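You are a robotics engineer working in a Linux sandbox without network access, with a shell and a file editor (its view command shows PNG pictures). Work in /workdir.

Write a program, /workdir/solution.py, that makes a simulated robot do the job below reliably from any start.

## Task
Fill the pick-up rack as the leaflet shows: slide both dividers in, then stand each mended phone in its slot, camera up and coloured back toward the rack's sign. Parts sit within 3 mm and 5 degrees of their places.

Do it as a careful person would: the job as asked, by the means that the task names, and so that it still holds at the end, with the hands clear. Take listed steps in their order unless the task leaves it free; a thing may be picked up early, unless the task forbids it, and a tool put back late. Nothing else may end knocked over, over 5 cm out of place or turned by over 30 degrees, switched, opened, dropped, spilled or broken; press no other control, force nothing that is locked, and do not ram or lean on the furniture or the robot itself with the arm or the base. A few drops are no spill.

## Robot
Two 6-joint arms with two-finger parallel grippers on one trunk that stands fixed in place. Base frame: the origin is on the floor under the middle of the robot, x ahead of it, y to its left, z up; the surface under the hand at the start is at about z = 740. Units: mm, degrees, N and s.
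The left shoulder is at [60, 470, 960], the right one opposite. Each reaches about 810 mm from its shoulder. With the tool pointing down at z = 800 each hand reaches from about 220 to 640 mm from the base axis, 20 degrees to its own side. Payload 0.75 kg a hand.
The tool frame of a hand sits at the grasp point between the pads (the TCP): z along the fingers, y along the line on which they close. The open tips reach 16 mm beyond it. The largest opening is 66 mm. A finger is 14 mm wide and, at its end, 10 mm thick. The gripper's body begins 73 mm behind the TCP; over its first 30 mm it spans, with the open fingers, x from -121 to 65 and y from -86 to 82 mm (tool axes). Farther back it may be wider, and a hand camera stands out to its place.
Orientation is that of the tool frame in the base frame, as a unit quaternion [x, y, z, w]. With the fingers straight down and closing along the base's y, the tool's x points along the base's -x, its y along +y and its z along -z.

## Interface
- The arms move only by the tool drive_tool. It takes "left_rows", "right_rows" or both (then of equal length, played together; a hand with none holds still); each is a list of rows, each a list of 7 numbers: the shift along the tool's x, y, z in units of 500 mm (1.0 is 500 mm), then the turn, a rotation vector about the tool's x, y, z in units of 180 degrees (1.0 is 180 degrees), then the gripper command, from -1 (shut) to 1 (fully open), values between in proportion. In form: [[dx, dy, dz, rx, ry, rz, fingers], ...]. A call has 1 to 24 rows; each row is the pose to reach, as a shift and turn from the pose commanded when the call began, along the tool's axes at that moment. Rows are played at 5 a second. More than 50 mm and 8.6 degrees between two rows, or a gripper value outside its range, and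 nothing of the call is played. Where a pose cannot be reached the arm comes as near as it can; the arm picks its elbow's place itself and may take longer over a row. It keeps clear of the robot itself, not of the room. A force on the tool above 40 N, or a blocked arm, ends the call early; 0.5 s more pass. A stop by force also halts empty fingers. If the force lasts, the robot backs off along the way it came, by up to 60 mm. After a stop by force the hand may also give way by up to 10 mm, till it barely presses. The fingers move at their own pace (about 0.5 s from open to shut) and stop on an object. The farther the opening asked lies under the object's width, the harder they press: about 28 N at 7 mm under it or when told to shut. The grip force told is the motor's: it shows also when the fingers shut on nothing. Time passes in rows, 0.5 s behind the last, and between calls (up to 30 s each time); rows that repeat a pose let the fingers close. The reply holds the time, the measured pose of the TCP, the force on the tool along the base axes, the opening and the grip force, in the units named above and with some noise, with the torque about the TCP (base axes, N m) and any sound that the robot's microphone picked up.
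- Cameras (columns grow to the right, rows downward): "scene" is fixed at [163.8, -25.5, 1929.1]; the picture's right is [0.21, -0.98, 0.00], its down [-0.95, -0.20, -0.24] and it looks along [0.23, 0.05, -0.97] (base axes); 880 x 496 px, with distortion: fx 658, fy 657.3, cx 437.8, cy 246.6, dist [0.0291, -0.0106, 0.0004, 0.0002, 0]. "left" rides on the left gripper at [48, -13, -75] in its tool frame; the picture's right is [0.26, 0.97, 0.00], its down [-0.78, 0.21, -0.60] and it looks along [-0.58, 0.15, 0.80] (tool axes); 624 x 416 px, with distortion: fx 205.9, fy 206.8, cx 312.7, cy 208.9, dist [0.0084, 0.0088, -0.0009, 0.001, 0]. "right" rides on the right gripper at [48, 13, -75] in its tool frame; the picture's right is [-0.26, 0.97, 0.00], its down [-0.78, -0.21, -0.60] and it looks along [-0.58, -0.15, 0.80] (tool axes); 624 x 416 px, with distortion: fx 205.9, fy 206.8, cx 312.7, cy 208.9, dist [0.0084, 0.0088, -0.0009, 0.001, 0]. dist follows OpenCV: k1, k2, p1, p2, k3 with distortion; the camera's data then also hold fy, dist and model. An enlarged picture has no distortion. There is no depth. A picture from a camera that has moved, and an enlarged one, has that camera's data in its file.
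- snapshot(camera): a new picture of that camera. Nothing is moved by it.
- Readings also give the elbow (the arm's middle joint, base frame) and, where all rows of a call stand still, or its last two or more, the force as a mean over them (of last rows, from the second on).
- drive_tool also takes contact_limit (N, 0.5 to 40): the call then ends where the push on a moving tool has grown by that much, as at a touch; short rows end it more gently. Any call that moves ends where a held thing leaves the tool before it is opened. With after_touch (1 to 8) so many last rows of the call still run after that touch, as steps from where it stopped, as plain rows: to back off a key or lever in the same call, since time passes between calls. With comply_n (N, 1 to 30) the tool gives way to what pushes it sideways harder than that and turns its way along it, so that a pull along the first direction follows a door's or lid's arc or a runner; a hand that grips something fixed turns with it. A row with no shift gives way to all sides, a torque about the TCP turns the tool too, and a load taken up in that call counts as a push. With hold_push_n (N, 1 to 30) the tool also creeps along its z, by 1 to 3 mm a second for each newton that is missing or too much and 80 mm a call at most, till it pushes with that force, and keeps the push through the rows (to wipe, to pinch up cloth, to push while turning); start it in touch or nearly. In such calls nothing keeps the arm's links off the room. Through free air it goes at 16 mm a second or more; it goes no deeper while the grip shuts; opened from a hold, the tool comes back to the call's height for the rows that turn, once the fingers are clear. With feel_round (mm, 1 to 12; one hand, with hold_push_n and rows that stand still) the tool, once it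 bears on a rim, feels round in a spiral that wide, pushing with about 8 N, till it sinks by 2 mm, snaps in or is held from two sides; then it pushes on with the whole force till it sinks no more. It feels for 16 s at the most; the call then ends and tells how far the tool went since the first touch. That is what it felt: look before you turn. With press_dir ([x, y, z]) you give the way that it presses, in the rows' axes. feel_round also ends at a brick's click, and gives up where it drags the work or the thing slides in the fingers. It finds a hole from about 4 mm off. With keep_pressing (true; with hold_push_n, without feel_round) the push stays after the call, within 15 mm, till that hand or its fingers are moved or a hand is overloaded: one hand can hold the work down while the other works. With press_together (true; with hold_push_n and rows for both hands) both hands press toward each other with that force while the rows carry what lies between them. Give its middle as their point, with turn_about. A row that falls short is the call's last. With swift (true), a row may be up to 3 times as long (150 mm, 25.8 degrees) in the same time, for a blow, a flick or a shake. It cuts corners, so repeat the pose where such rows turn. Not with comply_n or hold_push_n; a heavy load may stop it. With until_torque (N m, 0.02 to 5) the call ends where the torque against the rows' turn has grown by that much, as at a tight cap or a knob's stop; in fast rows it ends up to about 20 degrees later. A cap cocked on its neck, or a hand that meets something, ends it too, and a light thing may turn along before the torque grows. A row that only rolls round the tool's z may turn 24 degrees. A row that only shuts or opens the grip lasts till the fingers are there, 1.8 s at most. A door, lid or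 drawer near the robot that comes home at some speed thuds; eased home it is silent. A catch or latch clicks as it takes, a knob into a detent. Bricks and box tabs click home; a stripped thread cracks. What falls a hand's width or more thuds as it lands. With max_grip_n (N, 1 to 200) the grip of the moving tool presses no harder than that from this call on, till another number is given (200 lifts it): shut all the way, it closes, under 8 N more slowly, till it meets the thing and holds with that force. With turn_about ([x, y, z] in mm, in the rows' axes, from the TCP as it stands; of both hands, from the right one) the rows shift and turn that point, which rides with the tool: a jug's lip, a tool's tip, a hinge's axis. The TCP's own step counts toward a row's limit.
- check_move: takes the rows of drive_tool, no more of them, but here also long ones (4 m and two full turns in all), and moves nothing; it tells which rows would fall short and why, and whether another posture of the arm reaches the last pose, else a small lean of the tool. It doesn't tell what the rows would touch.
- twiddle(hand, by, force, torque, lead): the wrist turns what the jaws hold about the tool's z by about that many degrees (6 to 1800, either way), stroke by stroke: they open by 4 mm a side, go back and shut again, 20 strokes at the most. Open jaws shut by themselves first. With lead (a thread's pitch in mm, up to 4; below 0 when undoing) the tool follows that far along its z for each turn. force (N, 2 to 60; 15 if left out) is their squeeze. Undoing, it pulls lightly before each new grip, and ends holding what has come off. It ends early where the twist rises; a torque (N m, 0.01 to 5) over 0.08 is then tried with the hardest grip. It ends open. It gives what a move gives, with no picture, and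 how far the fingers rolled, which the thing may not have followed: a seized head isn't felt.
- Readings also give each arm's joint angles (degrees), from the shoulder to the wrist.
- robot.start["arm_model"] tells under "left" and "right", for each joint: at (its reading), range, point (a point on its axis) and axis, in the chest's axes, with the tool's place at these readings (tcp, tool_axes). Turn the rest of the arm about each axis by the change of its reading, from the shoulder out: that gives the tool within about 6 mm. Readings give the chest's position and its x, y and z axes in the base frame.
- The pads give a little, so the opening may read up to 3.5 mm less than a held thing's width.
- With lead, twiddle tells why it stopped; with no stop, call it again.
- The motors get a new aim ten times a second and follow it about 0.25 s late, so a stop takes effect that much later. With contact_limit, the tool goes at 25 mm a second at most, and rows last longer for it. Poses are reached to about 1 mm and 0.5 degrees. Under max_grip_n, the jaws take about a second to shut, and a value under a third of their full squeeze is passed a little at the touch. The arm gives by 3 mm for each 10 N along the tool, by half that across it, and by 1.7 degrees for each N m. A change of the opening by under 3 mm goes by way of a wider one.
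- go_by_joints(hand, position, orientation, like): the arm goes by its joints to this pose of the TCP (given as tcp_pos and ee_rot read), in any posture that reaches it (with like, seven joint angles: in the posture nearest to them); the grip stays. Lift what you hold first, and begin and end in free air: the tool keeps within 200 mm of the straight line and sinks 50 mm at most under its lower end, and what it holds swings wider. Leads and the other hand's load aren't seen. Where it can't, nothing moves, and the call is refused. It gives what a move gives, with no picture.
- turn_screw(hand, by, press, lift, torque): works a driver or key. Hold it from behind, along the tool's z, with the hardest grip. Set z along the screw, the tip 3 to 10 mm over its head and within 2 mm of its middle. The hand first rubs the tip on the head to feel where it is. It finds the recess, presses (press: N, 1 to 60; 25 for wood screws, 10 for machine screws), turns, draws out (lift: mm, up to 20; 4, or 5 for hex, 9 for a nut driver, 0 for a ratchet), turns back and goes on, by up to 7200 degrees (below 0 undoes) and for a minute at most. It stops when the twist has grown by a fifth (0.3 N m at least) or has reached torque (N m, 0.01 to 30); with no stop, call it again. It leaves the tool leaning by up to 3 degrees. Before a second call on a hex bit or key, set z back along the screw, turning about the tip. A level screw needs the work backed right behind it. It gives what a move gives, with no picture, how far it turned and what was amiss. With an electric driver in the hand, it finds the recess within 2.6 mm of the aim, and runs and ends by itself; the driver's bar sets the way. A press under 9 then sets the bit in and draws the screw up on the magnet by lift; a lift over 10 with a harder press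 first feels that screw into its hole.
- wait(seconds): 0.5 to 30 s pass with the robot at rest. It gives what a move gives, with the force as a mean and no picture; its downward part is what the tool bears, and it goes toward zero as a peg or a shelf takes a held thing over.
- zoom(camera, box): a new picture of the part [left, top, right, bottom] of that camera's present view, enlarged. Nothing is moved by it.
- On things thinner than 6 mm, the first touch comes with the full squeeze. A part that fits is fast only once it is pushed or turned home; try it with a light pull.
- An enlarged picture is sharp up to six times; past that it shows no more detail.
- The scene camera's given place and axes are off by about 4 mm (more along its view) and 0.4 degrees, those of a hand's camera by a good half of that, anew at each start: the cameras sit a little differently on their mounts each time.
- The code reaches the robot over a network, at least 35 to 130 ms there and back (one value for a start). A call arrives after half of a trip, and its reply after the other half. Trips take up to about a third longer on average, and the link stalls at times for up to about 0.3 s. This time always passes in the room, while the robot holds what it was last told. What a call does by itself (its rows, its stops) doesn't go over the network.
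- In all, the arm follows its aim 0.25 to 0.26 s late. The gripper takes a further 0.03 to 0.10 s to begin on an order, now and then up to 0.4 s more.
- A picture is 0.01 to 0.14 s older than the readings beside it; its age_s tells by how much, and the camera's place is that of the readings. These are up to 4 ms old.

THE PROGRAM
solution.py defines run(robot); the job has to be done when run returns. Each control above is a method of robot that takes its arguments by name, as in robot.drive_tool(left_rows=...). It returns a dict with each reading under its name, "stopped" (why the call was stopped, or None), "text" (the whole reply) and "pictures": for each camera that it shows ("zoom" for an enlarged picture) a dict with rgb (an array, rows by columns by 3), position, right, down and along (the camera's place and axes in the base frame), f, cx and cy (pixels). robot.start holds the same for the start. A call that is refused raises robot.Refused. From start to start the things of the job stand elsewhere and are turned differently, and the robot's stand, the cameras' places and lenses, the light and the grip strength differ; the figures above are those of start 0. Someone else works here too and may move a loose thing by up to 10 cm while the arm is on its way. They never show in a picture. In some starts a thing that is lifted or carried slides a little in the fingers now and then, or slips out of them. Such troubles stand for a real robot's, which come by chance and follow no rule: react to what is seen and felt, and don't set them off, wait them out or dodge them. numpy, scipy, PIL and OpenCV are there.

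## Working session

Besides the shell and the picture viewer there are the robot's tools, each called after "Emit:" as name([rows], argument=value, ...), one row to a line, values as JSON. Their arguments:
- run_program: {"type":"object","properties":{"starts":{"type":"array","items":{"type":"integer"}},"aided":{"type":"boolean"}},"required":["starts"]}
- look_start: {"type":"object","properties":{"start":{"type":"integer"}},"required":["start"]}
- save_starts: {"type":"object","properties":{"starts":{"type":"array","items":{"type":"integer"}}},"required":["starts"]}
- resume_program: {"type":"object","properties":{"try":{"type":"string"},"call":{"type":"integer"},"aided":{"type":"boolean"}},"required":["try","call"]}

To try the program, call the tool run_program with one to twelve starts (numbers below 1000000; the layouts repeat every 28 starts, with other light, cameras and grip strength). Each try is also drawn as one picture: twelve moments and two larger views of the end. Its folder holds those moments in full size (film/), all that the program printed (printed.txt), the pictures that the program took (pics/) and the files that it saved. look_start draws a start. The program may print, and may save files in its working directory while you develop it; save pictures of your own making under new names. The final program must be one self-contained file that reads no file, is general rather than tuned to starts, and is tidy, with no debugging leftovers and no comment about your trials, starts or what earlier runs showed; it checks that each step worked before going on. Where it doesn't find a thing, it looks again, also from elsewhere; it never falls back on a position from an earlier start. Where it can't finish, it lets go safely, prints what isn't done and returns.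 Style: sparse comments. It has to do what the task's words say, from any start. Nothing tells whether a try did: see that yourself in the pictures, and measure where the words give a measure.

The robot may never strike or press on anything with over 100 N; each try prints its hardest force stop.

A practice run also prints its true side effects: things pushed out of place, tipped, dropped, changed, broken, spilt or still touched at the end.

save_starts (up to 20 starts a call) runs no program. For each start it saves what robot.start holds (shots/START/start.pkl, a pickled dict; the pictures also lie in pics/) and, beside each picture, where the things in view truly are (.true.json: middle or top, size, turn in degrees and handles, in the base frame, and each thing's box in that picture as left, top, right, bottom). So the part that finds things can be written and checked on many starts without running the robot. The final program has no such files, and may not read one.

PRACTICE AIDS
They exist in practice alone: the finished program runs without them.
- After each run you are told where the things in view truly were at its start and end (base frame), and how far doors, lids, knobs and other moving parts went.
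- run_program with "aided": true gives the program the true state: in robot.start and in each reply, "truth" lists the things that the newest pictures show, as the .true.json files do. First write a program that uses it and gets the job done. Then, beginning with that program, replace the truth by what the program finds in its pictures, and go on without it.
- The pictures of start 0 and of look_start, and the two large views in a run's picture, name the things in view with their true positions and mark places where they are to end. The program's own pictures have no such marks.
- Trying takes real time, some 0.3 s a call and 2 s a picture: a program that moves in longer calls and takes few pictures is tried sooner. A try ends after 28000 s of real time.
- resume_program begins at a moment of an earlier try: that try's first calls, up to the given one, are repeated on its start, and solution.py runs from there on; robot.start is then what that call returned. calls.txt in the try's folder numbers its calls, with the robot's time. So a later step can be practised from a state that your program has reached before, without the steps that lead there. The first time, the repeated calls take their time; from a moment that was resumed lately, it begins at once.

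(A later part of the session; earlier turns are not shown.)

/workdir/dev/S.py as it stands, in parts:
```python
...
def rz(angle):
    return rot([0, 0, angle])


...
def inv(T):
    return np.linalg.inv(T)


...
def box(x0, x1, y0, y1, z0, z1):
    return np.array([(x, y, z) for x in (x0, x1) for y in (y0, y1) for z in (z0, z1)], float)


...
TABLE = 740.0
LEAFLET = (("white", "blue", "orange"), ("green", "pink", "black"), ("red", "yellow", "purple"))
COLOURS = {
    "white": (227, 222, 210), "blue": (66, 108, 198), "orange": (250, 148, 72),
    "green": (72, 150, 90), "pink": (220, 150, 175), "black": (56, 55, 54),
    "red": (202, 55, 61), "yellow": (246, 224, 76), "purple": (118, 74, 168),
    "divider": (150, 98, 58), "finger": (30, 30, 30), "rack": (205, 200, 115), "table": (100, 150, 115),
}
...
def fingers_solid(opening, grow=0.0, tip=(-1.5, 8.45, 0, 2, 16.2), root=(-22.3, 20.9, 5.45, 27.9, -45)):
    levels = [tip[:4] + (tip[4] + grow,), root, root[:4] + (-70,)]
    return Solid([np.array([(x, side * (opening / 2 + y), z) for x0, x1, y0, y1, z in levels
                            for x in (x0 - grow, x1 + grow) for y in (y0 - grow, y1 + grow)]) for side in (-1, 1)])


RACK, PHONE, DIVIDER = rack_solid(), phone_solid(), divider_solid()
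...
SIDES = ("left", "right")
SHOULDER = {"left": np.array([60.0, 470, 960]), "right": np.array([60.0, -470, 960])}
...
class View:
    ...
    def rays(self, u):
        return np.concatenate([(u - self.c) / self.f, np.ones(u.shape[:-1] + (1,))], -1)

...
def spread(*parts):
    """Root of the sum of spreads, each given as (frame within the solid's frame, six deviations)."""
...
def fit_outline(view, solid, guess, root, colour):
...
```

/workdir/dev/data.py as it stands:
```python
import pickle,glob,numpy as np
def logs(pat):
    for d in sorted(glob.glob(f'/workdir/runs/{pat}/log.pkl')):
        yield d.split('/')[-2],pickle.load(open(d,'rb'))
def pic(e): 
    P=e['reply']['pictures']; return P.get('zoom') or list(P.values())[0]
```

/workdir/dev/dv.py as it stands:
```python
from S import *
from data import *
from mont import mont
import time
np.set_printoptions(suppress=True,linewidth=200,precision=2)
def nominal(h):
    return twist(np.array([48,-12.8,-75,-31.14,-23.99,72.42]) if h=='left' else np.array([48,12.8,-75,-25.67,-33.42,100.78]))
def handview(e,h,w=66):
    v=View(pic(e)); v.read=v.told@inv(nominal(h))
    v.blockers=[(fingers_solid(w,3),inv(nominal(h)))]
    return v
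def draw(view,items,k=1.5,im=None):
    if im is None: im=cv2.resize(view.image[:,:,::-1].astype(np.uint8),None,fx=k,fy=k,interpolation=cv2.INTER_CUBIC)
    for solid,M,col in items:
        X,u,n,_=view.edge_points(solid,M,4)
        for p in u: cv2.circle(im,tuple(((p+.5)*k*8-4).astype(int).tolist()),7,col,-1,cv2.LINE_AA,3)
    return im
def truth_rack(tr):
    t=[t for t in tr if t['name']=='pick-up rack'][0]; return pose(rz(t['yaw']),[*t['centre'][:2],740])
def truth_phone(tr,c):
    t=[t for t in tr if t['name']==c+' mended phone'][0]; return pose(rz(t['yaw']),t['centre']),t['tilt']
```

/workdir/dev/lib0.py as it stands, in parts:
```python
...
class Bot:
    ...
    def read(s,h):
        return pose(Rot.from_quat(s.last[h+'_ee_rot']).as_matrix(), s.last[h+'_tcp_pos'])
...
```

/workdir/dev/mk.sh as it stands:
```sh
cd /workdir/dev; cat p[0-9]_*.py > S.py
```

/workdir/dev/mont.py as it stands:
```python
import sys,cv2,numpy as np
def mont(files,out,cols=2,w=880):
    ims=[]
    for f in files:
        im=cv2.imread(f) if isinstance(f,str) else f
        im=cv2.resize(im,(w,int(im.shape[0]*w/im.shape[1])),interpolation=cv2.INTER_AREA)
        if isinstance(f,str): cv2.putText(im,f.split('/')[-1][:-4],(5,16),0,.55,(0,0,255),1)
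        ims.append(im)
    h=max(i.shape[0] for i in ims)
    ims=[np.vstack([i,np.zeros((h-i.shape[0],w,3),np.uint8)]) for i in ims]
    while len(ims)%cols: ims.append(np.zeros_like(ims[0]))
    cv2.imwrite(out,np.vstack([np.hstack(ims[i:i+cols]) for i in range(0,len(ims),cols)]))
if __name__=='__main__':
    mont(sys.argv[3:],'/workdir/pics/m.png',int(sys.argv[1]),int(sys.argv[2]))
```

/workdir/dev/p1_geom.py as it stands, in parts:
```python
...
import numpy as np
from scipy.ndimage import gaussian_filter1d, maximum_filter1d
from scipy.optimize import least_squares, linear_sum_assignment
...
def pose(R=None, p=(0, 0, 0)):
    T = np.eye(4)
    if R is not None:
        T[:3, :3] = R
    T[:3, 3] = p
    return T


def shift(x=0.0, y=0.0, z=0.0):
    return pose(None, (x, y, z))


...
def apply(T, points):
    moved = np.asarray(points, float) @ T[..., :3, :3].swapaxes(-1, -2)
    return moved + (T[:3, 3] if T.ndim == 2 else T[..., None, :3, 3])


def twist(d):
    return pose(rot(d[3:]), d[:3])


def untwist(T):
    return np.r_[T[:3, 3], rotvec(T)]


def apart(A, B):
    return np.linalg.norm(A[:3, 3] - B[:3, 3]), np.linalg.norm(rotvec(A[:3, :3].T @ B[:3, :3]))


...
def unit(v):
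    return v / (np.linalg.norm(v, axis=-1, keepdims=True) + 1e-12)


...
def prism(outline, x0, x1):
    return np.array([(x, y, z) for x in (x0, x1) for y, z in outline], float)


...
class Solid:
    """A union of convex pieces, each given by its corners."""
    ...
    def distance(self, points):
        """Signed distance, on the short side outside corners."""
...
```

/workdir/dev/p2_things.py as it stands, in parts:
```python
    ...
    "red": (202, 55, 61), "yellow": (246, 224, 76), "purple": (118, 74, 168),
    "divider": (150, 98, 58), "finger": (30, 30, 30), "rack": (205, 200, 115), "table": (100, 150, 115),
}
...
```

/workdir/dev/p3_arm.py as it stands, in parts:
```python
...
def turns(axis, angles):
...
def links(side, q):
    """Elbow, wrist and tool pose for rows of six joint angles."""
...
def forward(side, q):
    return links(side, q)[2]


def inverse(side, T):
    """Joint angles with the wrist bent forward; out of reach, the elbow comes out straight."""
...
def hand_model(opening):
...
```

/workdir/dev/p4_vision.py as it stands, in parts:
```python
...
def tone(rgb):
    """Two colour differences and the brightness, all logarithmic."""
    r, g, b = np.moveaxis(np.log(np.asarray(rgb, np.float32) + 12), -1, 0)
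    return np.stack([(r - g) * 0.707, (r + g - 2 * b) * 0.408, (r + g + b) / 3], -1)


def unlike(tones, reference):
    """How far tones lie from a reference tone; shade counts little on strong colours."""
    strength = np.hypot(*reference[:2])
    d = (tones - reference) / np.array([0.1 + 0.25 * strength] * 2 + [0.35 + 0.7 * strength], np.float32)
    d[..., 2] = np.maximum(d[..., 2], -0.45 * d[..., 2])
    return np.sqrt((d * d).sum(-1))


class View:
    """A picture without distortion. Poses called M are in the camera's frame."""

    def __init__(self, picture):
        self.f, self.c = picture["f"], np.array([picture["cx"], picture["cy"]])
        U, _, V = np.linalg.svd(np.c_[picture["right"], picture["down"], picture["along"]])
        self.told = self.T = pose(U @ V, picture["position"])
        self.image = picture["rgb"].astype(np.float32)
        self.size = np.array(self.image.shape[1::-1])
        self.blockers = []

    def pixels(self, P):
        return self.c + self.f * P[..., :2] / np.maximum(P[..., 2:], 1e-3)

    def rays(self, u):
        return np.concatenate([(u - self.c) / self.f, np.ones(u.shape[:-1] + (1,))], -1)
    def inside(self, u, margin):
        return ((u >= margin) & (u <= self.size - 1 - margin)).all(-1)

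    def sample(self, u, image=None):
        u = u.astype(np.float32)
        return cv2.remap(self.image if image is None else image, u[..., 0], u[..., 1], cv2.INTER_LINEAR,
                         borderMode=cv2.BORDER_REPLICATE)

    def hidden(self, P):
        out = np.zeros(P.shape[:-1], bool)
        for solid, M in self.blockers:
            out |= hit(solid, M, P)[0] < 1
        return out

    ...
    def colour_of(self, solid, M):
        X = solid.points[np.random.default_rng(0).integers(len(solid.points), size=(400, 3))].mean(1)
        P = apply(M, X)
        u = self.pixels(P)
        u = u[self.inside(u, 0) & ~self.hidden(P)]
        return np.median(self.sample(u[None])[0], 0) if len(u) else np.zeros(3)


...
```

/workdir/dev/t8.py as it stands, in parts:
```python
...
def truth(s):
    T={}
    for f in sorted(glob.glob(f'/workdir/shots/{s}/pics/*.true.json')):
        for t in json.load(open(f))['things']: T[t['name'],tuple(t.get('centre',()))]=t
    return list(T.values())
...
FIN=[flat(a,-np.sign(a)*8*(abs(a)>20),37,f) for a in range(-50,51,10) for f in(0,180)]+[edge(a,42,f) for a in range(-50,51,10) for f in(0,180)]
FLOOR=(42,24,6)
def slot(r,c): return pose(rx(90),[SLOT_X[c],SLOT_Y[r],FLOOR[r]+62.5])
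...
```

```bash
cd /workdir/dev; cat > t9.py <<'E'
from t8 import *
for s,r,c in((0,2,2),(8,2,2),(0,1,2)):
    RK=truth_rack(truth(s))
    others=[apply(RK@slot(i,j),box(-29.5,29.5,-62.5,62.5,-4,4)) for i in range(r) for j in range(3)]
    W=Solid(others+[apply(RK,box(-129,129,-58,58,0,50)),apply(RK,prism([(-58,0),(-58,57),(24,108),(58,108),(58,0)],-129,129))])
    print(s,r,c)
    for g in FIN:
        T=np.array([RK@shift(z=dz)@slot(r,c)@g.G for dz in(0,STEPS[r]-FLOOR[r]+6)])
        q=inverse('right',T); H=hand_model(g.opening)
        cf,cb=W.distance(apply(T,H.fingers)).min(),W.distance(apply(T,H.body)).min()
        d=np.linalg.norm(T[:,:3,3]-HAND*T[:,:3,2]-SHOULDER['right'],axis=1)
        if d.max()<640 and cb>-15: print('  ',g.name,d.round(),round(cf),round(cb),q[1].round())
E
python t9.py
```

```text
0 2 2
   T20/0 [618. 630.] 6 7 [ 24.  65.  11.  17.  93. 124.]
   T20/180 [621. 634.] 6 10 [ 25.  65.  11.  17.  93. -55.]
   T30/0 [595. 606.] -1 -1 [ 21.  65.  13.  26.  87. 120.]
   T30/180 [598. 609.] 2 2 [ 22.  66.  11.  26.  88. -59.]
   T40/0 [579. 588.] -1 -1 [ 18.  54.  39.  38.  72. 108.]
   T40/180 [582. 591.] -1 -1 [ 19.  55.  37.  37.  73. -71.]
   T50/0 [567. 573.] -1 -4 [16. 51. 49. 51. 66. 97.]
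   T50/180 [569. 575.] -1 -2 [ 16.  51.  48.  50.  66. -82.]
   W-50/0 [536. 543.] -2 -1 [  41.   44.   64.  -51.   47. -104.]
   W-50/180 [540. 547.] -2 -3 [ 40.  44.  62. -50.  47.  74.]
   W-40/0 [555. 564.] -1 -1 [  39.   46.   54.  -34.   55. -120.]
   W-40/180 [559. 569.] -3 -4 [ 38.  47.  52. -34.  56.  58.]
   W-30/0 [578. 589.] -3 -2 [  37.   52.   39.  -22.   68. -132.]
   W-30/180 [583. 594.] -2 -3 [ 36.  54.  34. -21.  70.  47.]
   W-20/0 [604. 616.] -2 5 [  35.   65.   11.  -13.   89. -140.]
   W-20/180 [609. 621.] 0 2 [ 34.  65.  11. -13.  89.  40.]
8 2 2
   T20/0 [608. 620.] 6 7 [ 19.  65.  11.  13.  89. 141.]
   T20/180 [613. 626.] 6 10 [ 19.  64.  11.  13.  89. -38.]
   T30/0 [574. 586.] -1 -1 [ 16.  51.  41.  22.  67. 133.]
   T30/180 [579. 591.] 2 2 [ 17.  52.  37.  21.  69. -46.]
   T40/0 [550. 559.] -1 -1 [ 14.  45.  57.  34.  53. 121.]
   T40/180 [554. 564.] -1 -1 [ 15.  45.  54.  34.  55. -58.]
   T50/0 [530. 537.] -1 -4 [ 12.  42.  67.  52.  45. 104.]
   T50/180 [533. 540.] -1 -2 [ 12.  42.  65.  51.  46. -74.]
   W-50/0 [584. 589.] -2 -1 [  36.   57.   38.  -49.   69. -101.]
   W-50/180 [586. 592.] -2 -3 [ 36.  58.  36. -49.  70.  78.]
   W-40/0 [595. 604.] -1 -1 [  34.   63.   21.  -36.   79. -113.]
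   W-40/180 [598. 607.] -3 -4 [ 34.  68.  11. -36.  83.  63.]
   W-30/0 [610. 621.] -3 -2 [  31.   66.   11.  -26.   88. -120.]
   W-30/180 [613. 624.] -2 -3 [ 31.  66.  11. -26.  88.  60.]
   W-20/0 [628. 639.] -2 5 [  29.   65.   11.  -17.   93. -123.]
0 1 2
   T10/0 [609. 625.] 6 16 [ 29.  62.  11.   8. 101. 128.]
   T10/180 [614. 629.] 6 18 [ 30.  62.  11.   8. 101. -51.]
   T20/0 [587. 602.] 6 8 [ 27.  56.  24.  17.  88. 125.]
   T20/180 [591. 606.] 6 11 [ 27.  62.  11.  17.  95. -53.]
   T30/0 [563. 576.] -1 -1 [ 23.  45.  47.  27.  73. 115.]
   T30/180 [566. 580.] 2 2 [ 23.  46.  45.  27.  74. -64.]
   T40/0 [545. 557.] -1 -1 [ 20.  42.  58.  39.  65. 105.]
   T40/180 [548. 560.] -1 -1 [ 21.  43.  56.  39.  66. -74.]
   T50/0 [531. 540.] -1 -10 [18. 41. 65. 53. 61. 93.]
   T50/180 [533. 543.] -1 -2 [ 18.  41.  64.  52.  61. -86.]
   W-50/0 [511. 520.] -2 2 [ 44.  37.  73. -53.  48. -99.]
   W-50/180 [515. 524.] -2 3 [ 44.  37.  72. -52.  48.  79.]
   W-40/0 [530. 542.] -1 2 [  42.   39.   65.  -37.   54. -115.]
   W-40/180 [534. 546.] -3 2 [ 41.  39.  63. -36.  55.  63.]
   W-30/0 [552. 566.] -3 5 [  40.   43.   53.  -24.   65. -127.]
   W-30/180 [557. 571.] -2 5 [ 39.  44.  50. -23.  66.  52.]
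   W-20/0 [577. 592.] -2 5 [  37.   50.   36.  -14.   80. -135.]
   W-20/180 [583. 597.] 0 7 [ 37.  53.  31. -14.  82.  44.]
   W-10/0 [604. 619.] 4 13 [  35.   62.   11.   -7.   99. -140.]
   W-10/180 [609. 625.] 7 14 [34. 62. 11. -7. 99. 40.]
```

```bash
cd /workdir/dev; cat > t10.py <<'E'
from dv import *
def levers(side,q,back=120):
    el,wr,T=links(side,q); p=T[...,:3,3]-back*T[...,:3,2]
    base=turns(2,q[...,0]); fore=base@turns(1,q[...,1]+q[...,2]); y4=(fore@turns(2,q[...,3]))[...,1]
    out=[np.cross(p-o,[0,0,-1.])*a for o,a in((SHOULDER[side],base[...,1]),(el,base[...,1]),(wr,fore[...,2]),(wr,y4))]
    return np.stack([0*q[...,0]]+[o.sum(-1) for o in out]+[-T[...,2,1]*20],-1)/100
cal=pickle.load(open('cal5.pkl','rb')); ph=pickle.load(open('ph5.pkl','rb'))
# mounts
MO={}
for n,l in logs('00[56]*'):
    for h in SIDES:
        es=[e for e in l if (e['tag'].startswith('phone '+h) and 'black' not in e['tag']) or (e['tag']=='divh' and h=='right')]
        v=handview(es[-1],h); v.blockers=[]
        f=fit_outline(v,fingers_solid(66.1),inv(nominal(h)),spread((np.eye(4),[2]*3+[.05]*3)),COLOURS['finger'])
        MO[n,h]=inv(f.M); print(n,h,round(f.quality,2),untwist(nominal(h)@f.M)[:3],end='; ')
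print()
def go(name,model,k,sig):
    R=[];X=[]
    for n in sorted({c[0] for c in cal}):
        for h in SIDES:
            ob=[(c[2],c[3],c[4],0) for c in cal if c[:2]==(n,h) and c[3].quality>.72]+[(c[2],c[3],c[4],c[6]) for c in ph if c[:2]==(n,h) and c[3].quality>.85 and c[5]==0]
            if len(ob)<5: continue
            q=np.array([inverse(h,o[0]) for o in ob])
            Ws=[]
            for o in ob:
                A=spread((inv(o[1].M),[.7]*3+[.15]*3),(np.eye(4),[.4,.4,.4,.05,.05,.3] if o[3] else [.1]*3+[.02]*3))
                Ws.append(np.linalg.inv(np.linalg.cholesky(A@A.T+np.linalg.inv(o[1].information+1e-3*np.eye(6))*4)))
            def res(x,raw=False):
                T=model(h,q,x[3:]); r=[untwist(inv(o[2]@(twist([x[0],x[1],0,0,0,x[2]]) if not o[3] else np.eye(4)))@t@MO[n,h]@o[1].M) for o,t in zip(ob,T)]
                if raw: return r
                return np.r_[np.concatenate([W@a for W,a in zip(Ws,r)]),x[:3]/.3,x[3:]/sig]
            s=least_squares(res,np.zeros(k+3),loss='soft_l1'); X.append(s.x[3:]); R+=[(h,bool(o[3]),a) for o,a in zip(ob,res(s.x,True))]
    print(name)
    for h in SIDES:
        for p in(0,1): a=np.array([r[2] for r in R if r[:2]==(h,p)]); print('  ',h,'phone' if p else 'rack ',len(a),a.mean(0),a.std(0))
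    print('  par mean',np.mean(X,0),'\n      std ',np.std(X,0))
def sh(T,p): T=T.copy(); T[:,:3,3]+=p; return T
go('off+shift',lambda h,q,x:sh(forward(h,q+x[:6]),x[6:9]),9,np.r_[[3]*6,[4]*3])
go('+sag',lambda h,q,x:sh(forward(h,q+x[:6]+levers(h,q)*x[9:15]),x[6:9]),15,np.r_[[3]*6,[4]*3,[.5]*6])
E
python t10.py
```

```text
005_start0 left 0.81 [-1.39  1.64  3.23]; 005_start0 right 0.84 [ 1.49  1.06 -2.42]; 005_start2 left 0.73 [ 1.52 -1.63 -2.86]; 005_start2 right 0.73 [ 1.74  0.24 -0.27]; 005_start3 left 0.8 [-0.38 -1.47  1.51]; 005_start3 right 0.75 [ 1.42  2.87 -2.39]; 005_start4 left 0.85 [ 0.19 -3.53 -1.3 ]; 005_start4 right 0.91 [-1.5  -0.65 -0.5 ]; 006_start10 left 0.78 [ 3.13 -0.24 -3.38]; 006_start10 right 0.88 [ 1.75 -2.77 -1.45]; 006_start11 left 0.78 [-2.87 -0.18  1.31]; 006_start11 right 0.75 [-1.6  -0.95 -0.17]; 006_start13 left 0.72 [ 0.63  0.37 -1.56]; 006_start13 right 0.76 [0.42 1.19 2.38]; 006_start5 left 0.84 [-1.92 -0.07  4.31]; 006_start5 right 0.81 [0.77 0.85 1.4 ]; 006_start7 left 0.66 [-2.03 -0.27  3.41]; 006_start7 right 0.75 [0.06 0.84 0.66]; 006_start8 left 0.79 [-0.78 -0.31  1.87]; 006_start8 right 0.78 [ 0.74  1.44 -0.95]; 
off+shift
   left rack  30 [-0.13  0.82  0.72  0.03  0.01 -0.06] [1.6  1.62 1.33 0.26 0.14 0.16]
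   left phone 34 [ 0.05  0.05 -0.29  0.1  -0.12 -0.02] [0.69 0.8  0.68 0.55 1.02 0.25]
   right rack  33 [-0.05 -0.04  0.12  0.02  0.01 -0.01] [0.83 0.98 0.57 0.19 0.14 0.11]
   right phone 4 [-0.13  0.24 -2.64  0.14  0.46 -0.11] [0.21 0.06 1.39 0.36 0.29 0.28]
  par mean [-0.02 -0.   -0.05  0.13  0.16  0.11 -0.17 -0.44  0.53] 
      std  [0.84 0.25 0.38 2.61 1.16 2.3  4.15 2.15 2.18]
+sag
   left rack  30 [-0.04  0.73  0.47  0.04 -0.   -0.04] [1.46 1.38 0.92 0.25 0.11 0.16]
   left phone 34 [ 0.08  0.07 -0.22  0.07 -0.1   0.02] [0.62 0.71 0.65 0.46 0.99 0.24]
   right rack  33 [-0.08 -0.05  0.06  0.01  0.02 -0.01] [0.77 0.96 0.44 0.18 0.13 0.11]
   right phone 4 [-0.06  0.31 -1.66  0.23  0.48 -0.11] [0.4  0.24 1.3  0.3  0.34 0.25]
  par mean [-0.01 -0.17 -0.16  0.08  0.21  0.13  0.29 -0.61  0.29  0.    0.02  0.07  0.14  0.17 -0.03] 
      std  [0.85 0.41 0.52 2.59 1.17 2.28 4.06 2.08 1.96 0.   0.09 0.17 0.2  0.19 0.06]
```

```bash
cd /workdir/dev; python - <<'E'
s=open('p4_vision.py').read()
s=s.replace('''        self.blockers = []

''','''        self.blockers = []

    def project(self, points):
        return self.pixels(apply(inv(self.T), points))

''',1)
s=s.replace("        self.size = np.array(self.image.shape[1::-1])","        self.image = picture[\"rgb\"].astype(np.float32) * gain\n        self.size = np.array(self.image.shape[1::-1])").replace("        self.image = picture[\"rgb\"].astype(np.float32)\n","")
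s=s.replace("def __init__(self, picture):","def __init__(self, picture, gain=np.float32(1)):")
open('p4_vision.py','w').write(s)
E
cat > p5_scene.py <<'E'


# ---------------------------------------------------------------- searching the table

AREA = box(200, 830, -640, 640, TABLE, TABLE)
CELL, LEVEL = 2.5, TABLE + 15


class TopView:
    """A picture laid flat on the table; rows run along x and columns along y."""

    def __init__(self, view):
        self.view, self.corner = view, AREA[0, :2]
        cells = np.indices(((AREA[-1] - AREA[0])[:2] / CELL).astype(int)).transpose(1, 2, 0)
        self.points = np.dstack([self.corner + cells * CELL, np.full(cells.shape[:2], LEVEL)])
        P = apply(inv(view.T), self.points)
        u = view.pixels(P)
        self.seen = view.inside(u, 0) & (P[..., 2] > 0) & ~view.hidden(P)
        self.image = view.sample(u, cv2.GaussianBlur(view.image, (0, 0), 0.6))
        self.tones = tone(self.image)

    def white_balance(self):
        """The gains that give the table its usual colour."""
        green = self.seen & (self.tones[..., 0] < -0.08) & (abs(self.tones[..., 1]) < 0.35)
        return (COLOURS["table"] / np.median(self.image[green], 0)).astype(np.float32)

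    def likeness(self, name):
        return np.where(self.seen, 1 / (1 + (unlike(self.tones, tone(COLOURS[name])) / 0.9) ** 2), 0)

    def cells(self, points):
        eye = self.view.T[:3, 3]
        flat = eye + (points - eye) * ((LEVEL - eye[2]) / (points[:, 2:] - eye[2]))
        return (flat[:, :2] - self.corner) / CELL

    def shape(self, points, size=None, origin=(0, 0)):
        hull = cv2.convexHull(np.rint((self.cells(points) - origin)[:, ::-1] * 16).astype(np.int32))
        mask = np.zeros(size or self.seen.shape, np.uint8)
        return cv2.fillConvexPoly(mask, hull, 255, cv2.LINE_AA, 4).astype(np.float32) / 255

    def match(self, likeness, solid, stances, count, near=None):
        """Poses at which the solid's outline is filled with a colour that its surroundings lack."""
        middle = np.array([480.0, -150.0]) if near is None else near
        low = np.zeros(2, int) if near is None else np.maximum((near - self.corner) / CELL - 80, 0).astype(int)
        patch = np.float32(likeness if near is None else likeness[low[0]:low[0] + 161, low[1]:low[1] + 161])
        scores = []
        for stance in stances:
            points = apply(shift(*middle) @ stance, solid.points)
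            centre = (middle - self.corner) / CELL
            half = int(min(abs(self.cells(points) - centre).max(), 120)) + 6
            inner = self.shape(points, (2 * half + 1,) * 2, centre - half)
            ring = cv2.dilate(inner, cv2.getStructuringElement(cv2.MORPH_ELLIPSE, (7, 7))) - inner
            scores.append(cv2.filter2D(patch, -1, inner / inner.sum() - ring / ring.sum(),
                                       borderType=cv2.BORDER_CONSTANT))
        best, which = np.max(scores, 0), np.argmax(scores, 0)
        if near is not None:
            best[np.hypot(*(np.indices(best.shape).T + low - centre).T) > 30 / CELL] = -1
        found = []
        for _ in range(count):
            at = np.unravel_index(best.argmax(), best.shape)
            found.append((best[at], shift(*(self.corner + (low + at) * CELL)) @ stances[which[at]]))
            cv2.circle(best, (int(at[1]), int(at[0])), int(28 / CELL), -1, -1)
        return found


def stances(height, step, span=360, R=np.eye(3)):
    return [pose(rz(yaw) @ R, (0, 0, height)) for yaw in np.arange(0, span, step)]


def face_of(view, M, side=1):
    """One face of a phone at two pixels to the mm, with its y down the rows."""
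    y, x = np.mgrid[-60:60.1:0.5, -27:27.1:0.5]
    P = apply(M, np.dstack([x, y, np.full(x.shape, 3.9 * side)]))
    u = view.pixels(P)
    return view.sample(u), view.inside(u, 0) & ~view.hidden(P)


def camera_end(view, M):
    """Above zero where the lenses and the flash lie at the +y end."""
    face, seen = face_of(view, M)
    grey = cv2.GaussianBlur(np.log(face.mean(2) + 25), (0, 0), 1.0)
    marks = np.clip(abs(grey - cv2.GaussianBlur(grey, (0, 0), 5)) - 0.02, 0, 0.25) * seen
    return np.log((marks[-90:-8, 8:66].mean() + 0.001) / (marks[8:90, -66:-8].mean() + 0.001))


def plainness(view, M, side=1):
    """Near 1 on the smooth middle of a phone, near 0 on print."""
    grey = np.log(face_of(view, M, side)[0][80:160, 14:-14].mean(2) + 25)
    return 1 / (1 + (np.mean(abs(cv2.GaussianBlur(grey, (0, 0), 2) - cv2.GaussianBlur(grey, (0, 0), 8))) / 0.02) ** 2)
E
sh mk.sh
cat > t11.py <<'E'
from dv import *
ims=[]; cols={}
for n,l in logs('00[56]*'):
    tr=l[0]['reply']['truth']; p=pic([e for e in l if e['tag']=='all'][0]); t0=time.time()
    g=TopView(View(p)).white_balance(); v=View(p,g); top=TopView(v); s=''
    for c in sum(LEAFLET,()):
        P,tilt=truth_phone(tr,c); cand=top.match(top.likeness(c),PHONE,stances(754,10,180),3); cols.setdefault(c,[]).append(v.colour_of(PHONE,inv(v.T)@P))
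        k=np.argmin([apart(P,T)[0] for _,T in cand]); d=apart(P,cand[k][1])[0]
        s+=' %s%s %.2f/%.2f'%(c[:3],'' if k==0 and d<15 else '(!%d %.0f)'%(k,d),cand[k][0],cand[1 if k==0 else 0][0])
    RK=truth_rack(tr); sc,T=top.match(top.likeness('rack'),RACK,stances(740,10,180),1)[0]; sc,T=top.match(top.likeness('rack'),RACK,stances(740,4),1,T[:2,3])[0]
    s+='\n    rack %.2f %.0f %.0f'%(sc,*apart(T,RK))
    D=[pose(rz(t['yaw']),[*t['centre'][:2],744]) for t in tr if t['name']=='rack divider']
    cols.setdefault('div',[]).append(v.colour_of(DIVIDER,inv(v.T)@D[0])); cols.setdefault('rack',[]).append(v.colour_of(RACK,inv(v.T)@RK))
    L=top.likeness('divider')
    for sc,T in top.match(L,DIVIDER,stances(744,10),4):
        s2,T=top.match(L,DIVIDER,stances(744,5),1,T[:2,3])[0]
        s+=' | %.2f %.2f %.0f %.0f'%(sc,s2,*min(apart(T,d) for d in D))
    print(n,g,s,round(time.time()-t0,1))
    ims.append(np.clip(np.vstack([top.image[::-1,::-1,::-1],np.dstack([top.likeness(c) for c in('black','rack','divider')])[::-1,::-1]*255]),0,255).astype(np.uint8))
mont(ims[:8],'/workdir/pics/a.png',4,480)
for c,a in cols.items(): print(c,np.median(a,0).round(),tone(a).mean(0),tone(a).std(0))
E
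python t11.py
```

```text
005_start0 [0.94 0.99 0.83]  whi(!1 7) 0.29/0.31 blu 0.46/0.31 ora 0.31/0.23 gre 0.46/0.38 pin 0.41/0.27 bla 0.26/0.23 red 0.60/0.45 yel(!1 8) 0.22/0.27 pur 0.34/0.27
    rack 0.35 11 1 | 0.21 0.21 143 19 | 0.19 0.16 120 76 | 0.19 0.18 147 14 | 0.18 0.18 101 14 14.2
005_start2 [0.92 1.07 1.03]  whi(!1 305) 0.31/0.33 blu 0.68/0.44 ora 0.23/0.22 gre 0.28/0.21 pin 0.31/0.21 bla(!1 12) 0.26/0.38 red 0.59/0.45 yel 0.21/0.19 pur(!0 20) 0.44/0.32
    rack 0.37 196 29 | 0.27 0.21 5 178 | 0.23 0.21 518 83 | 0.23 0.21 9 173 | 0.22 0.21 5 178 12.9
005_start3 [1.11 1.22 1.15]  whi(!1 473) 0.31/0.31 blu 0.68/0.43 ora 0.63/0.41 gre 0.40/0.29 pin 0.51/0.31 bla 0.41/0.25 red 0.52/0.38 yel 0.53/0.34 pur 0.48/0.34
    rack 0.38 2 179 | 0.43 0.42 8 2 | 0.38 0.39 5 3 | 0.35 0.42 8 2 | 0.33 0.42 8 2 12.9
005_start4 [1.3  1.42 1.3 ]  whi(!2 15) 0.27/0.31 blu(!0 15) 0.68/0.45 ora(!1 18) 0.46/0.58 gre(!0 16) 0.47/0.37 pin(!0 16) 0.55/0.34 bla 0.34/0.30 red 0.61/0.45 yel(!0 15) 0.48/0.31 pur 0.51/0.38
    rack 0.55 15 0 | 0.27 0.26 14 2 | 0.24 0.18 799 132 | 0.23 0.24 133 128 | 0.22 0.16 492 43 12.6
006_start10 [0.94 1.05 0.97]  whi(!1 302) 0.29/0.31 blu 0.67/0.43 ora 0.66/0.41 gre 0.47/0.39 pin 0.49/0.32 bla 0.35/0.27 red 0.56/0.42 yel 0.63/0.44 pur 0.30/0.22
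    rack 0.50 2 0 | 0.30 0.34 5 0 | 0.27 0.22 126 15 | 0.23 0.28 6 0 | 0.22 0.34 5 0 13.0
006_start11 [1.05 1.34 1.36]  whi(!1 301) 0.28/0.31 blu 0.68/0.44 ora 0.58/0.37 gre 0.45/0.34 pin 0.43/0.28 bla 0.39/0.24 red 0.52/0.40 yel 0.37/0.34 pur 0.58/0.41
    rack 0.50 6 0 | 0.38 0.41 9 3 | 0.30 0.33 11 2 | 0.29 0.41 9 3 | 0.27 0.41 9 3 14.2
006_start13 [1.18 1.4  1.36]  whi(!1 316) 0.30/0.32 blu 0.64/0.40 ora 0.63/0.40 gre 0.46/0.38 pin 0.48/0.31 bla 0.41/0.29 red 0.55/0.40 yel 0.61/0.40 pur 0.32/0.22
    rack 0.44 9 0 | 0.32 0.27 7 0 | 0.25 0.23 8 0 | 0.23 0.27 10 0 | 0.22 0.27 13 175 12.2
006_start5 [1.01 1.22 1.2 ]  whi(!1 283) 0.30/0.31 blu 0.66/0.41 ora 0.67/0.41 gre 0.45/0.36 pin 0.48/0.30 bla 0.37/0.29 red 0.53/0.39 yel 0.35/0.33 pur 0.57/0.40
    rack 0.52 5 0 | 0.52 0.52 5 0 | 0.49 0.56 2 0 | 0.39 0.52 2 0 | 0.38 0.55 2 0 14.0
006_start7 [0.81 0.92 0.85]  whi(!0 311) 0.32/0.30 blu 0.63/0.42 ora 0.27/0.22 gre 0.46/0.34 pin 0.39/0.24 bla 0.38/0.23 red 0.56/0.42 yel 0.24/0.23 pur 0.49/0.36
    rack 0.35 408 5 | 0.20 0.18 49 173 | 0.20 0.15 98 168 | 0.20 0.16 570 32 | 0.19 0.18 431 98 13.6
006_start8 [1.04 1.18 1.08]  whi(!1 322) 0.31/0.39 blu 0.67/0.42 ora 0.65/0.41 gre 0.41/0.35 pin 0.53/0.34 bla 0.42/0.27 red 0.41/0.29 yel 0.41/0.40 pur 0.54/0.38
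    rack 0.58 7 1 | 0.36 0.43 15 178 | 0.29 0.43 13 178 | 0.28 0.43 10 2 | 0.23 0.17 449 88 13.4
white [249. 272. 246.] [-0.07  0.05  5.56] [0.01 0.03 0.09]
blue [ 68. 119. 199.] [-0.34 -0.6   4.87] [0.03 0.05 0.06]
orange [256. 170.  81.] [0.26 0.68 5.09] [0.08 0.15 0.07]
green [ 75. 169.  94.] [-0.49  0.14  4.79] [0.06 0.01 0.08]
pink [236. 183. 193.] [0.16 0.06 5.34] [0.02 0.01 0.08]
black [47. 52. 48.] [-0.07  0.03  4.14] [0.04 0.01 0.09]
red [203.  68.  67.] [0.66 0.4  4.71] [0.06 0.04 0.09]
yellow [251. 246.  72.] [-0.01  0.87  5.2 ] [0.05 0.27 0.08]
purple [128.  95. 185.] [ 0.16 -0.37  4.98] [0.04 0.04 0.07]
div [107.  77.  53.] [0.1  0.33 4.38] [0.1  0.17 0.31]
rack [204. 222. 136.] [-0.05  0.36  5.23] [0.02 0.09 0.2 ]
```

View /workdir/pics/a.png

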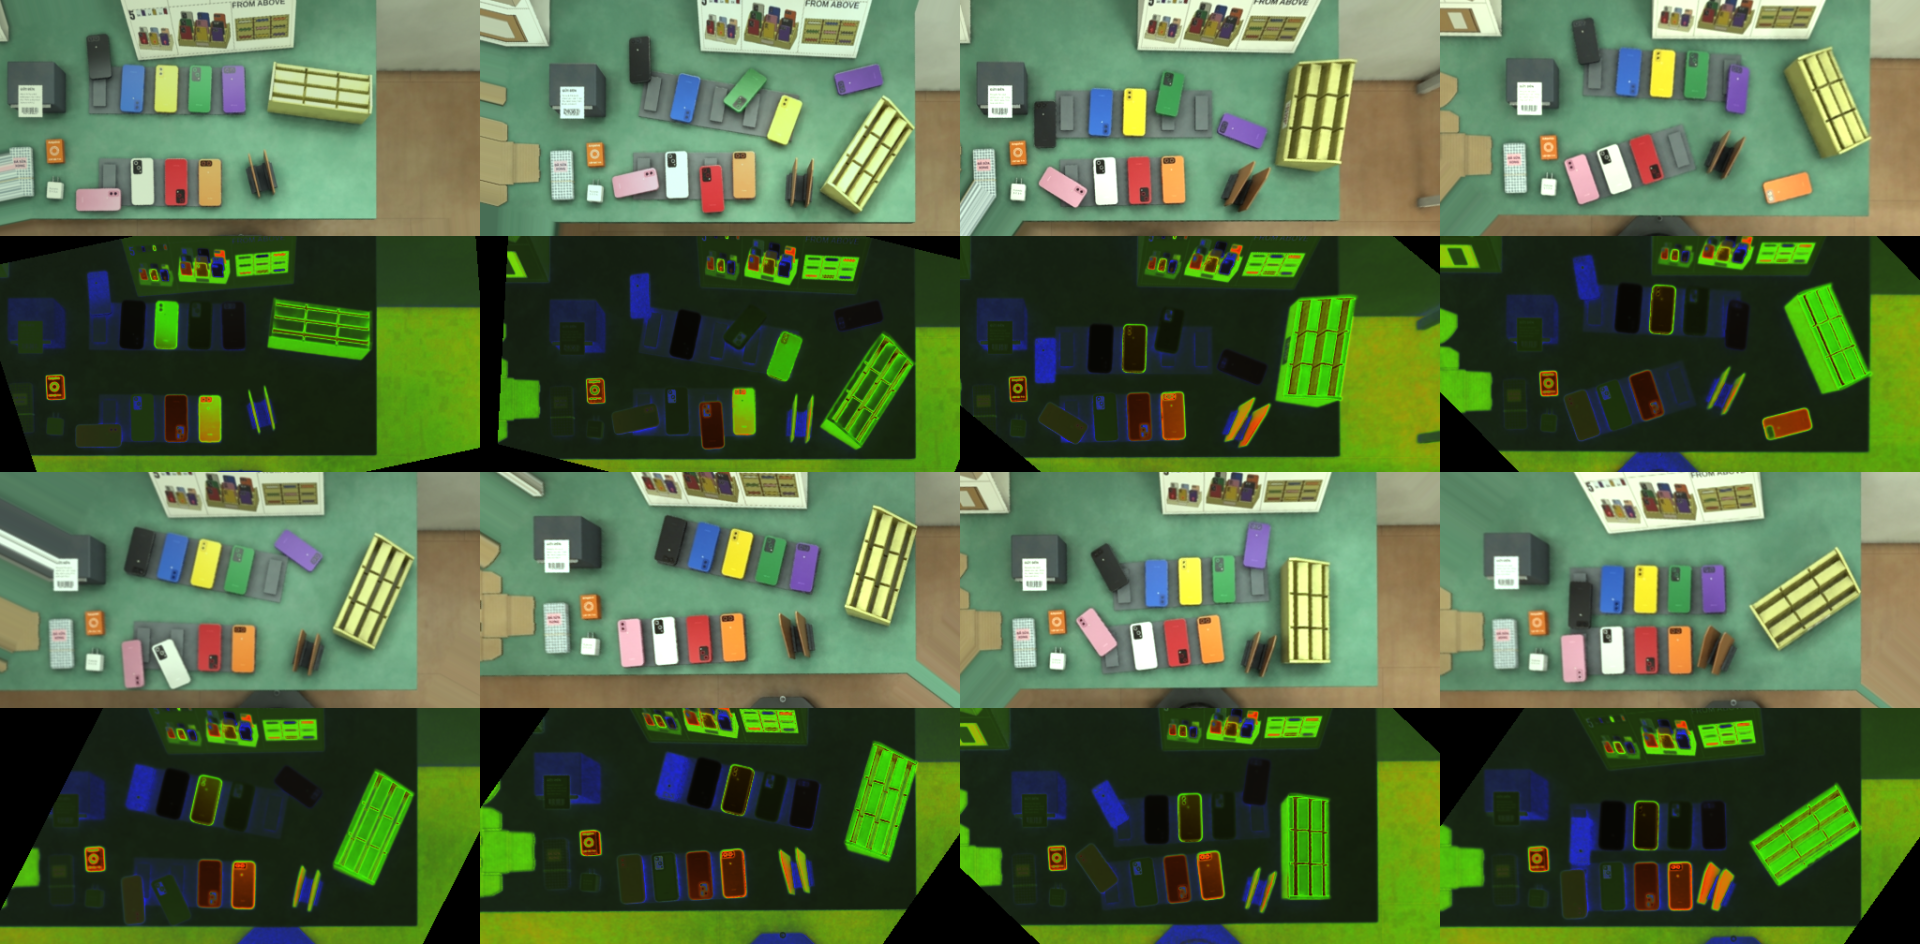

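```bash
cd /workdir/dev; python - <<'E'
s=open('p4_vision.py').read()
a=s.index("def unlike"); b=s.index("class View")
s=s[:a]+'''def unlike(tones, reference):
    """How far tones lie from a reference tone. On strong colours hue counts most and shade least."""
    strength = np.hypot(*reference[:2])
    light = (tones[..., 2] - reference[2]) / (0.35 + 0.9 * strength)
    light = np.maximum(light, -0.45 * light)
    if strength < 0.13:
        return np.sqrt((((tones - reference)[..., :2] / 0.1) ** 2).sum(-1) + light ** 2)
    a, b = reference[:2] / strength
    along = np.maximum(tones[..., 0] * a + tones[..., 1] * b, 0)
    hue = (tones[..., 1] * a - tones[..., 0] * b) / (0.045 + 0.16 * along)
    return np.sqrt(hue ** 2 + (np.log((along + 0.06) / (strength + 0.06)) / 0.5) ** 2 + light ** 2)


'''+s[b:]
open('p4_vision.py','w').write(s)
s=open('p2_things.py').read()
s=s.replace('"table": (100, 150, 115)','"table": (95, 130, 104)').replace('"divider": (150, 98, 58)','"divider": (128, 84, 52)').replace('"rack": (205, 200, 115)','"rack": (190, 186, 118)')
open('p2_things.py','w').write(s)
s=open('p5_scene.py').read()
a=s.index("    def match("); b=s.index("def stances")
s=s[:a]+'''    def match(self, likeness, solid, stances, count, near=None):
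        """Poses at which the solid's outline is filled with a colour that its surroundings lack."""
        middle = np.array([480.0, -150.0]) if near is None else near
        centre, low = (middle - self.corner) / CELL, np.zeros(2, int)
        reach = int(abs(self.cells(apply(shift(*middle) @ np.array(stances), solid.points)) - centre).max()) + 5
        if near is not None:
            low = np.maximum(centre - reach - 10, 0).astype(int)
            likeness = likeness[low[0]:low[0] + 2 * reach + 20, low[1]:low[1] + 2 * reach + 20]
        size = [next_fast_len(n + reach, True) for n in likeness.shape]
        spectrum = rfft2(np.float32(likeness), size)
        scores = []
        for stance in stances:
            inner = self.shape(apply(shift(*middle) @ stance, solid.points), (2 * reach + 1,) * 2, centre - reach)
            ring = cv2.dilate(inner, cv2.getStructuringElement(cv2.MORPH_ELLIPSE, (7, 7))) - inner
            kernel = rfft2((inner / inner.sum() - ring / ring.sum())[::-1, ::-1], size)
            scores.append(irfft2(spectrum * kernel, size)[reach:, reach:][:likeness.shape[0], :likeness.shape[1]])
        best, which = np.max(scores, 0), np.argmax(scores, 0)
        if near is not None:
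            best[np.hypot(*(np.indices(best.shape).T + low - centre).T) > 8] = -1
        found = []
        for _ in range(count):
            at = np.unravel_index(best.argmax(), best.shape)
            found.append((best[at], shift(*(self.corner + (low + at) * CELL)) @ stances[which[at]]))
            outline = self.shape(apply(found[-1][1], solid.points), best.shape, low - (0, 0))
            best[cv2.dilate(outline, np.ones((13, 13))) > 0] = -1
        return found


'''+s[b:]
s=s.replace("low - (0, 0))","low)")
s=s.replace("(points[:, 2:] - eye[2])","(points[..., 2:] - eye[2])").replace("flat[:, :2]","flat[..., :2]")
open('p5_scene.py','w').write(s)
s=open('p1_geom.py').read()
s=s.replace("from scipy.ndimage","from scipy.fft import irfft2, next_fast_len, rfft2\nfrom scipy.ndimage")
open('p1_geom.py','w').write(s)
E
sh mk.sh; sed -i 's/d<15/d<22/' t11.py; python t11.py
```

```text
005_start0 [0.9  0.86 0.75]  whi 0.44/0.37 blu 0.55/0.10 ora 0.46/0.29 gre 0.53/0.18 pin 0.49/0.10 bla 0.43/0.23 red 0.69/0.13 yel 0.33/0.21 pur 0.49/0.13
    rack 0.51 11 1 | 0.25 0.21 555 99 | 0.24 0.24 146 19 | 0.24 0.15 567 9 | 0.23 0.24 160 76 2.4
005_start2 [0.88 0.93 0.93]  whi(!1 445) 0.44/0.49 blu 0.79/0.13 ora 0.38/0.28 gre 0.18/0.15 pin 0.47/0.09 bla 0.53/0.27 red 0.68/0.15 yel 0.31/0.19 pur 0.58/0.09
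    rack 0.51 10 1 | 0.40 0.33 5 178 | 0.34 0.26 487 98 | 0.33 0.25 135 93 | 0.30 0.23 139 93 1.4
005_start3 [1.06 1.06 1.04]  whi 0.46/0.40 blu 0.80/0.13 ora 0.76/0.27 gre 0.54/0.15 pin 0.59/0.07 bla 0.54/0.22 red 0.65/0.12 yel 0.73/0.20 pur 0.64/0.08
    rack 0.52 4 1 | 0.54 0.57 8 2 | 0.43 0.53 8 2 | 0.31 0.30 470 158 | 0.30 0.22 496 67 1.4
005_start4 [1.24 1.23 1.18]  whi 0.49/0.41 blu 0.74/0.13 ora 0.63/0.28 gre 0.54/0.15 pin 0.64/0.09 bla 0.55/0.45 red 0.70/0.11 yel 0.66/0.17 pur 0.65/0.10
    rack 0.65 15 0 | 0.42 0.41 16 173 | 0.33 0.37 14 178 | 0.31 0.18 501 33 | 0.28 0.29 133 128 2.1
006_start10 [0.89 0.91 0.88]  whi 0.48/0.40 blu 0.75/0.12 ora 0.78/0.31 gre 0.49/0.17 pin 0.55/0.10 bla 0.46/0.42 red 0.66/0.12 yel 0.76/0.17 pur 0.44/0.06
    rack 0.74 2 0 | 0.47 0.53 5 0 | 0.38 0.46 6 0 | 0.32 0.27 126 15 | 0.29 0.32 748 95 1.6
006_start11 [1.   1.16 1.23]  whi 0.40/0.35 blu 0.76/0.13 ora 0.70/0.33 gre 0.58/0.15 pin 0.59/0.09 bla 0.37/0.26 red 0.61/0.12 yel 0.60/0.20 pur 0.74/0.12
    rack 0.66 6 0 | 0.53 0.58 9 3 | 0.46 0.51 11 2 | 0.33 0.27 785 107 | 0.31 0.18 807 37 2.6
006_start13 [1.12 1.21 1.23]  whi 0.42/0.39 blu 0.71/0.12 ora 0.76/0.29 gre 0.54/0.17 pin 0.60/0.08 bla 0.53/0.40 red 0.67/0.11 yel 0.77/0.21 pur 0.46/0.06
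    rack 0.65 9 0 | 0.46 0.39 10 175 | 0.40 0.38 10 175 | 0.29 0.16 526 20 | 0.27 0.26 823 130 1.6
006_start5 [0.96 1.06 1.08]  whi 0.51/0.39 blu 0.79/0.14 ora 0.77/0.32 gre 0.59/0.13 pin 0.62/0.11 bla 0.35/0.25 red 0.64/0.12 yel 0.59/0.18 pur 0.74/0.14
    rack 0.66 5 0 | 0.64 0.72 2 0 | 0.54 0.65 5 0 | 0.38 0.36 662 85 | 0.29 0.37 595 115 2.5
006_start7 [0.77 0.8  0.76]  whi(!1 311) 0.40/0.43 blu 0.74/0.11 ora 0.43/0.27 gre 0.62/0.15 pin 0.53/0.08 bla 0.56/0.22 red 0.67/0.14 yel 0.34/0.21 pur 0.68/0.13
    rack 0.51 3 1 | 0.29 0.19 99 78 | 0.28 0.25 431 98 | 0.27 0.15 580 17 | 0.27 0.34 4 177 2.0
006_start8 [0.99 1.02 0.98]  whi(!2 6) 0.37/0.48 blu 0.78/0.12 ora 0.78/0.27 gre 0.52/0.13 pin 0.60/0.10 bla 0.52/0.19 red 0.57/0.10 yel 0.64/0.19 pur 0.71/0.12
    rack 0.66 7 1 | 0.46 0.54 15 178 | 0.34 0.25 462 93 | 0.33 0.23 358 92 | 0.31 0.34 8 2 2.3
white [237. 236. 223.] [-0.01  0.05  5.47] [0.01 0.03 0.08]
blue [ 64. 103. 180.] [-0.28 -0.6   4.78] [0.03 0.05 0.06]
orange [243. 147.  73.] [0.31 0.67 5.01] [0.08 0.15 0.07]
green [ 71. 146.  85.] [-0.42  0.14  4.7 ] [0.06 0.01 0.08]
pink [225. 159. 174.] [0.22 0.06 5.24] [0.02 0.01 0.08]
black [45. 45. 43.] [-0.01  0.03  4.06] [0.03 0.01 0.09]
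red [193.  59.  61.] [0.71 0.4  4.63] [0.06 0.04 0.09]
yellow [239. 213.  65.] [0.05 0.86 5.11] [0.05 0.26 0.08]
purple [122.  83. 167.] [ 0.22 -0.36  4.89] [0.04 0.04 0.07]
div [102.  67.  48.] [0.16 0.32 4.3 ] [0.1  0.17 0.31]
rack [194. 192. 123.] [0.01 0.36 5.14] [0.02 0.08 0.2 ]
```

```bash
cd /workdir/dev; cat > t12.py <<'E'
from dv import *
L=dict(logs('00[56]*'))
def ray(v,u): return v.T[:3,3], v.T[:3,:3]@v.rays(np.array(u,float))
def on(v,u,z=740): o,d=ray(v,u); return o+d*(z-o[2])/d[2]
for n,oy,ox,tl,bl,br in(('005_start3',451,0,(221,519),(291,632),(432,545)),('005_start4',451,800,(1036,531),(1108,620),(1228,529)),('006_start13',1353,0,(197,1455),(280,1543),(414,1432)),('006_start11',902,800,(1422,1020),(1323,1118),(1217,990))):
    v=View(pic([e for e in L[n] if e['tag']=='all'][0])); k=v.size[0]/800
    f=lambda p:((p[0]-ox)*k,(p[1]-oy)*k)
    a,b=on(v,f(bl)),on(v,f(br)); e=unit(b-a); o,d=ray(v,f(tl)); t=o+d*((a-o)@e)/(d@e)
    print(n,a,b,np.linalg.norm(b-a),'top',t-a,np.degrees(np.arctan2(np.hypot(*(t-a)[:2]),(t-a)[2])))
ims=[cv2.resize(pic([e for e in L[n] if e['tag']=='tile'][2])['rgb'][:,:,::-1],None,fx=1,fy=1) for n in('005_start3','006_start8')]
ims+=[pic([e for e in L[n] if e['tag']=='div'][0])['rgb'][:,:,::-1] for n in('005_start0','006_start8')]
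mont(ims,'/workdir/pics/a.png',2,700)
E
python t12.py
```

```text
005_start3 [706.17 156.82 740.  ] [ 679.95 -247.42  740.  ] 405.0866109544548 top [222.39 -14.43 168.77] 52.86356069245324
005_start4 [754.73  83.36 740.  ] [ 719.51 -308.98  740.  ] 393.91277742740925 top [382.17 -34.3  -78.97] 101.6295565308836
006_start13 [742.77 118.47 740.  ] [ 725.42 -320.35  740.  ] 439.1608928602141 top [226.87  -8.97 127.2 ] 60.74024743308178
006_start11 [ 737.91 -229.07  740.  ] [745.76 182.73 740.  ] 411.8675943174703 top [152.59  -2.91 259.73] 30.439724607738064
```

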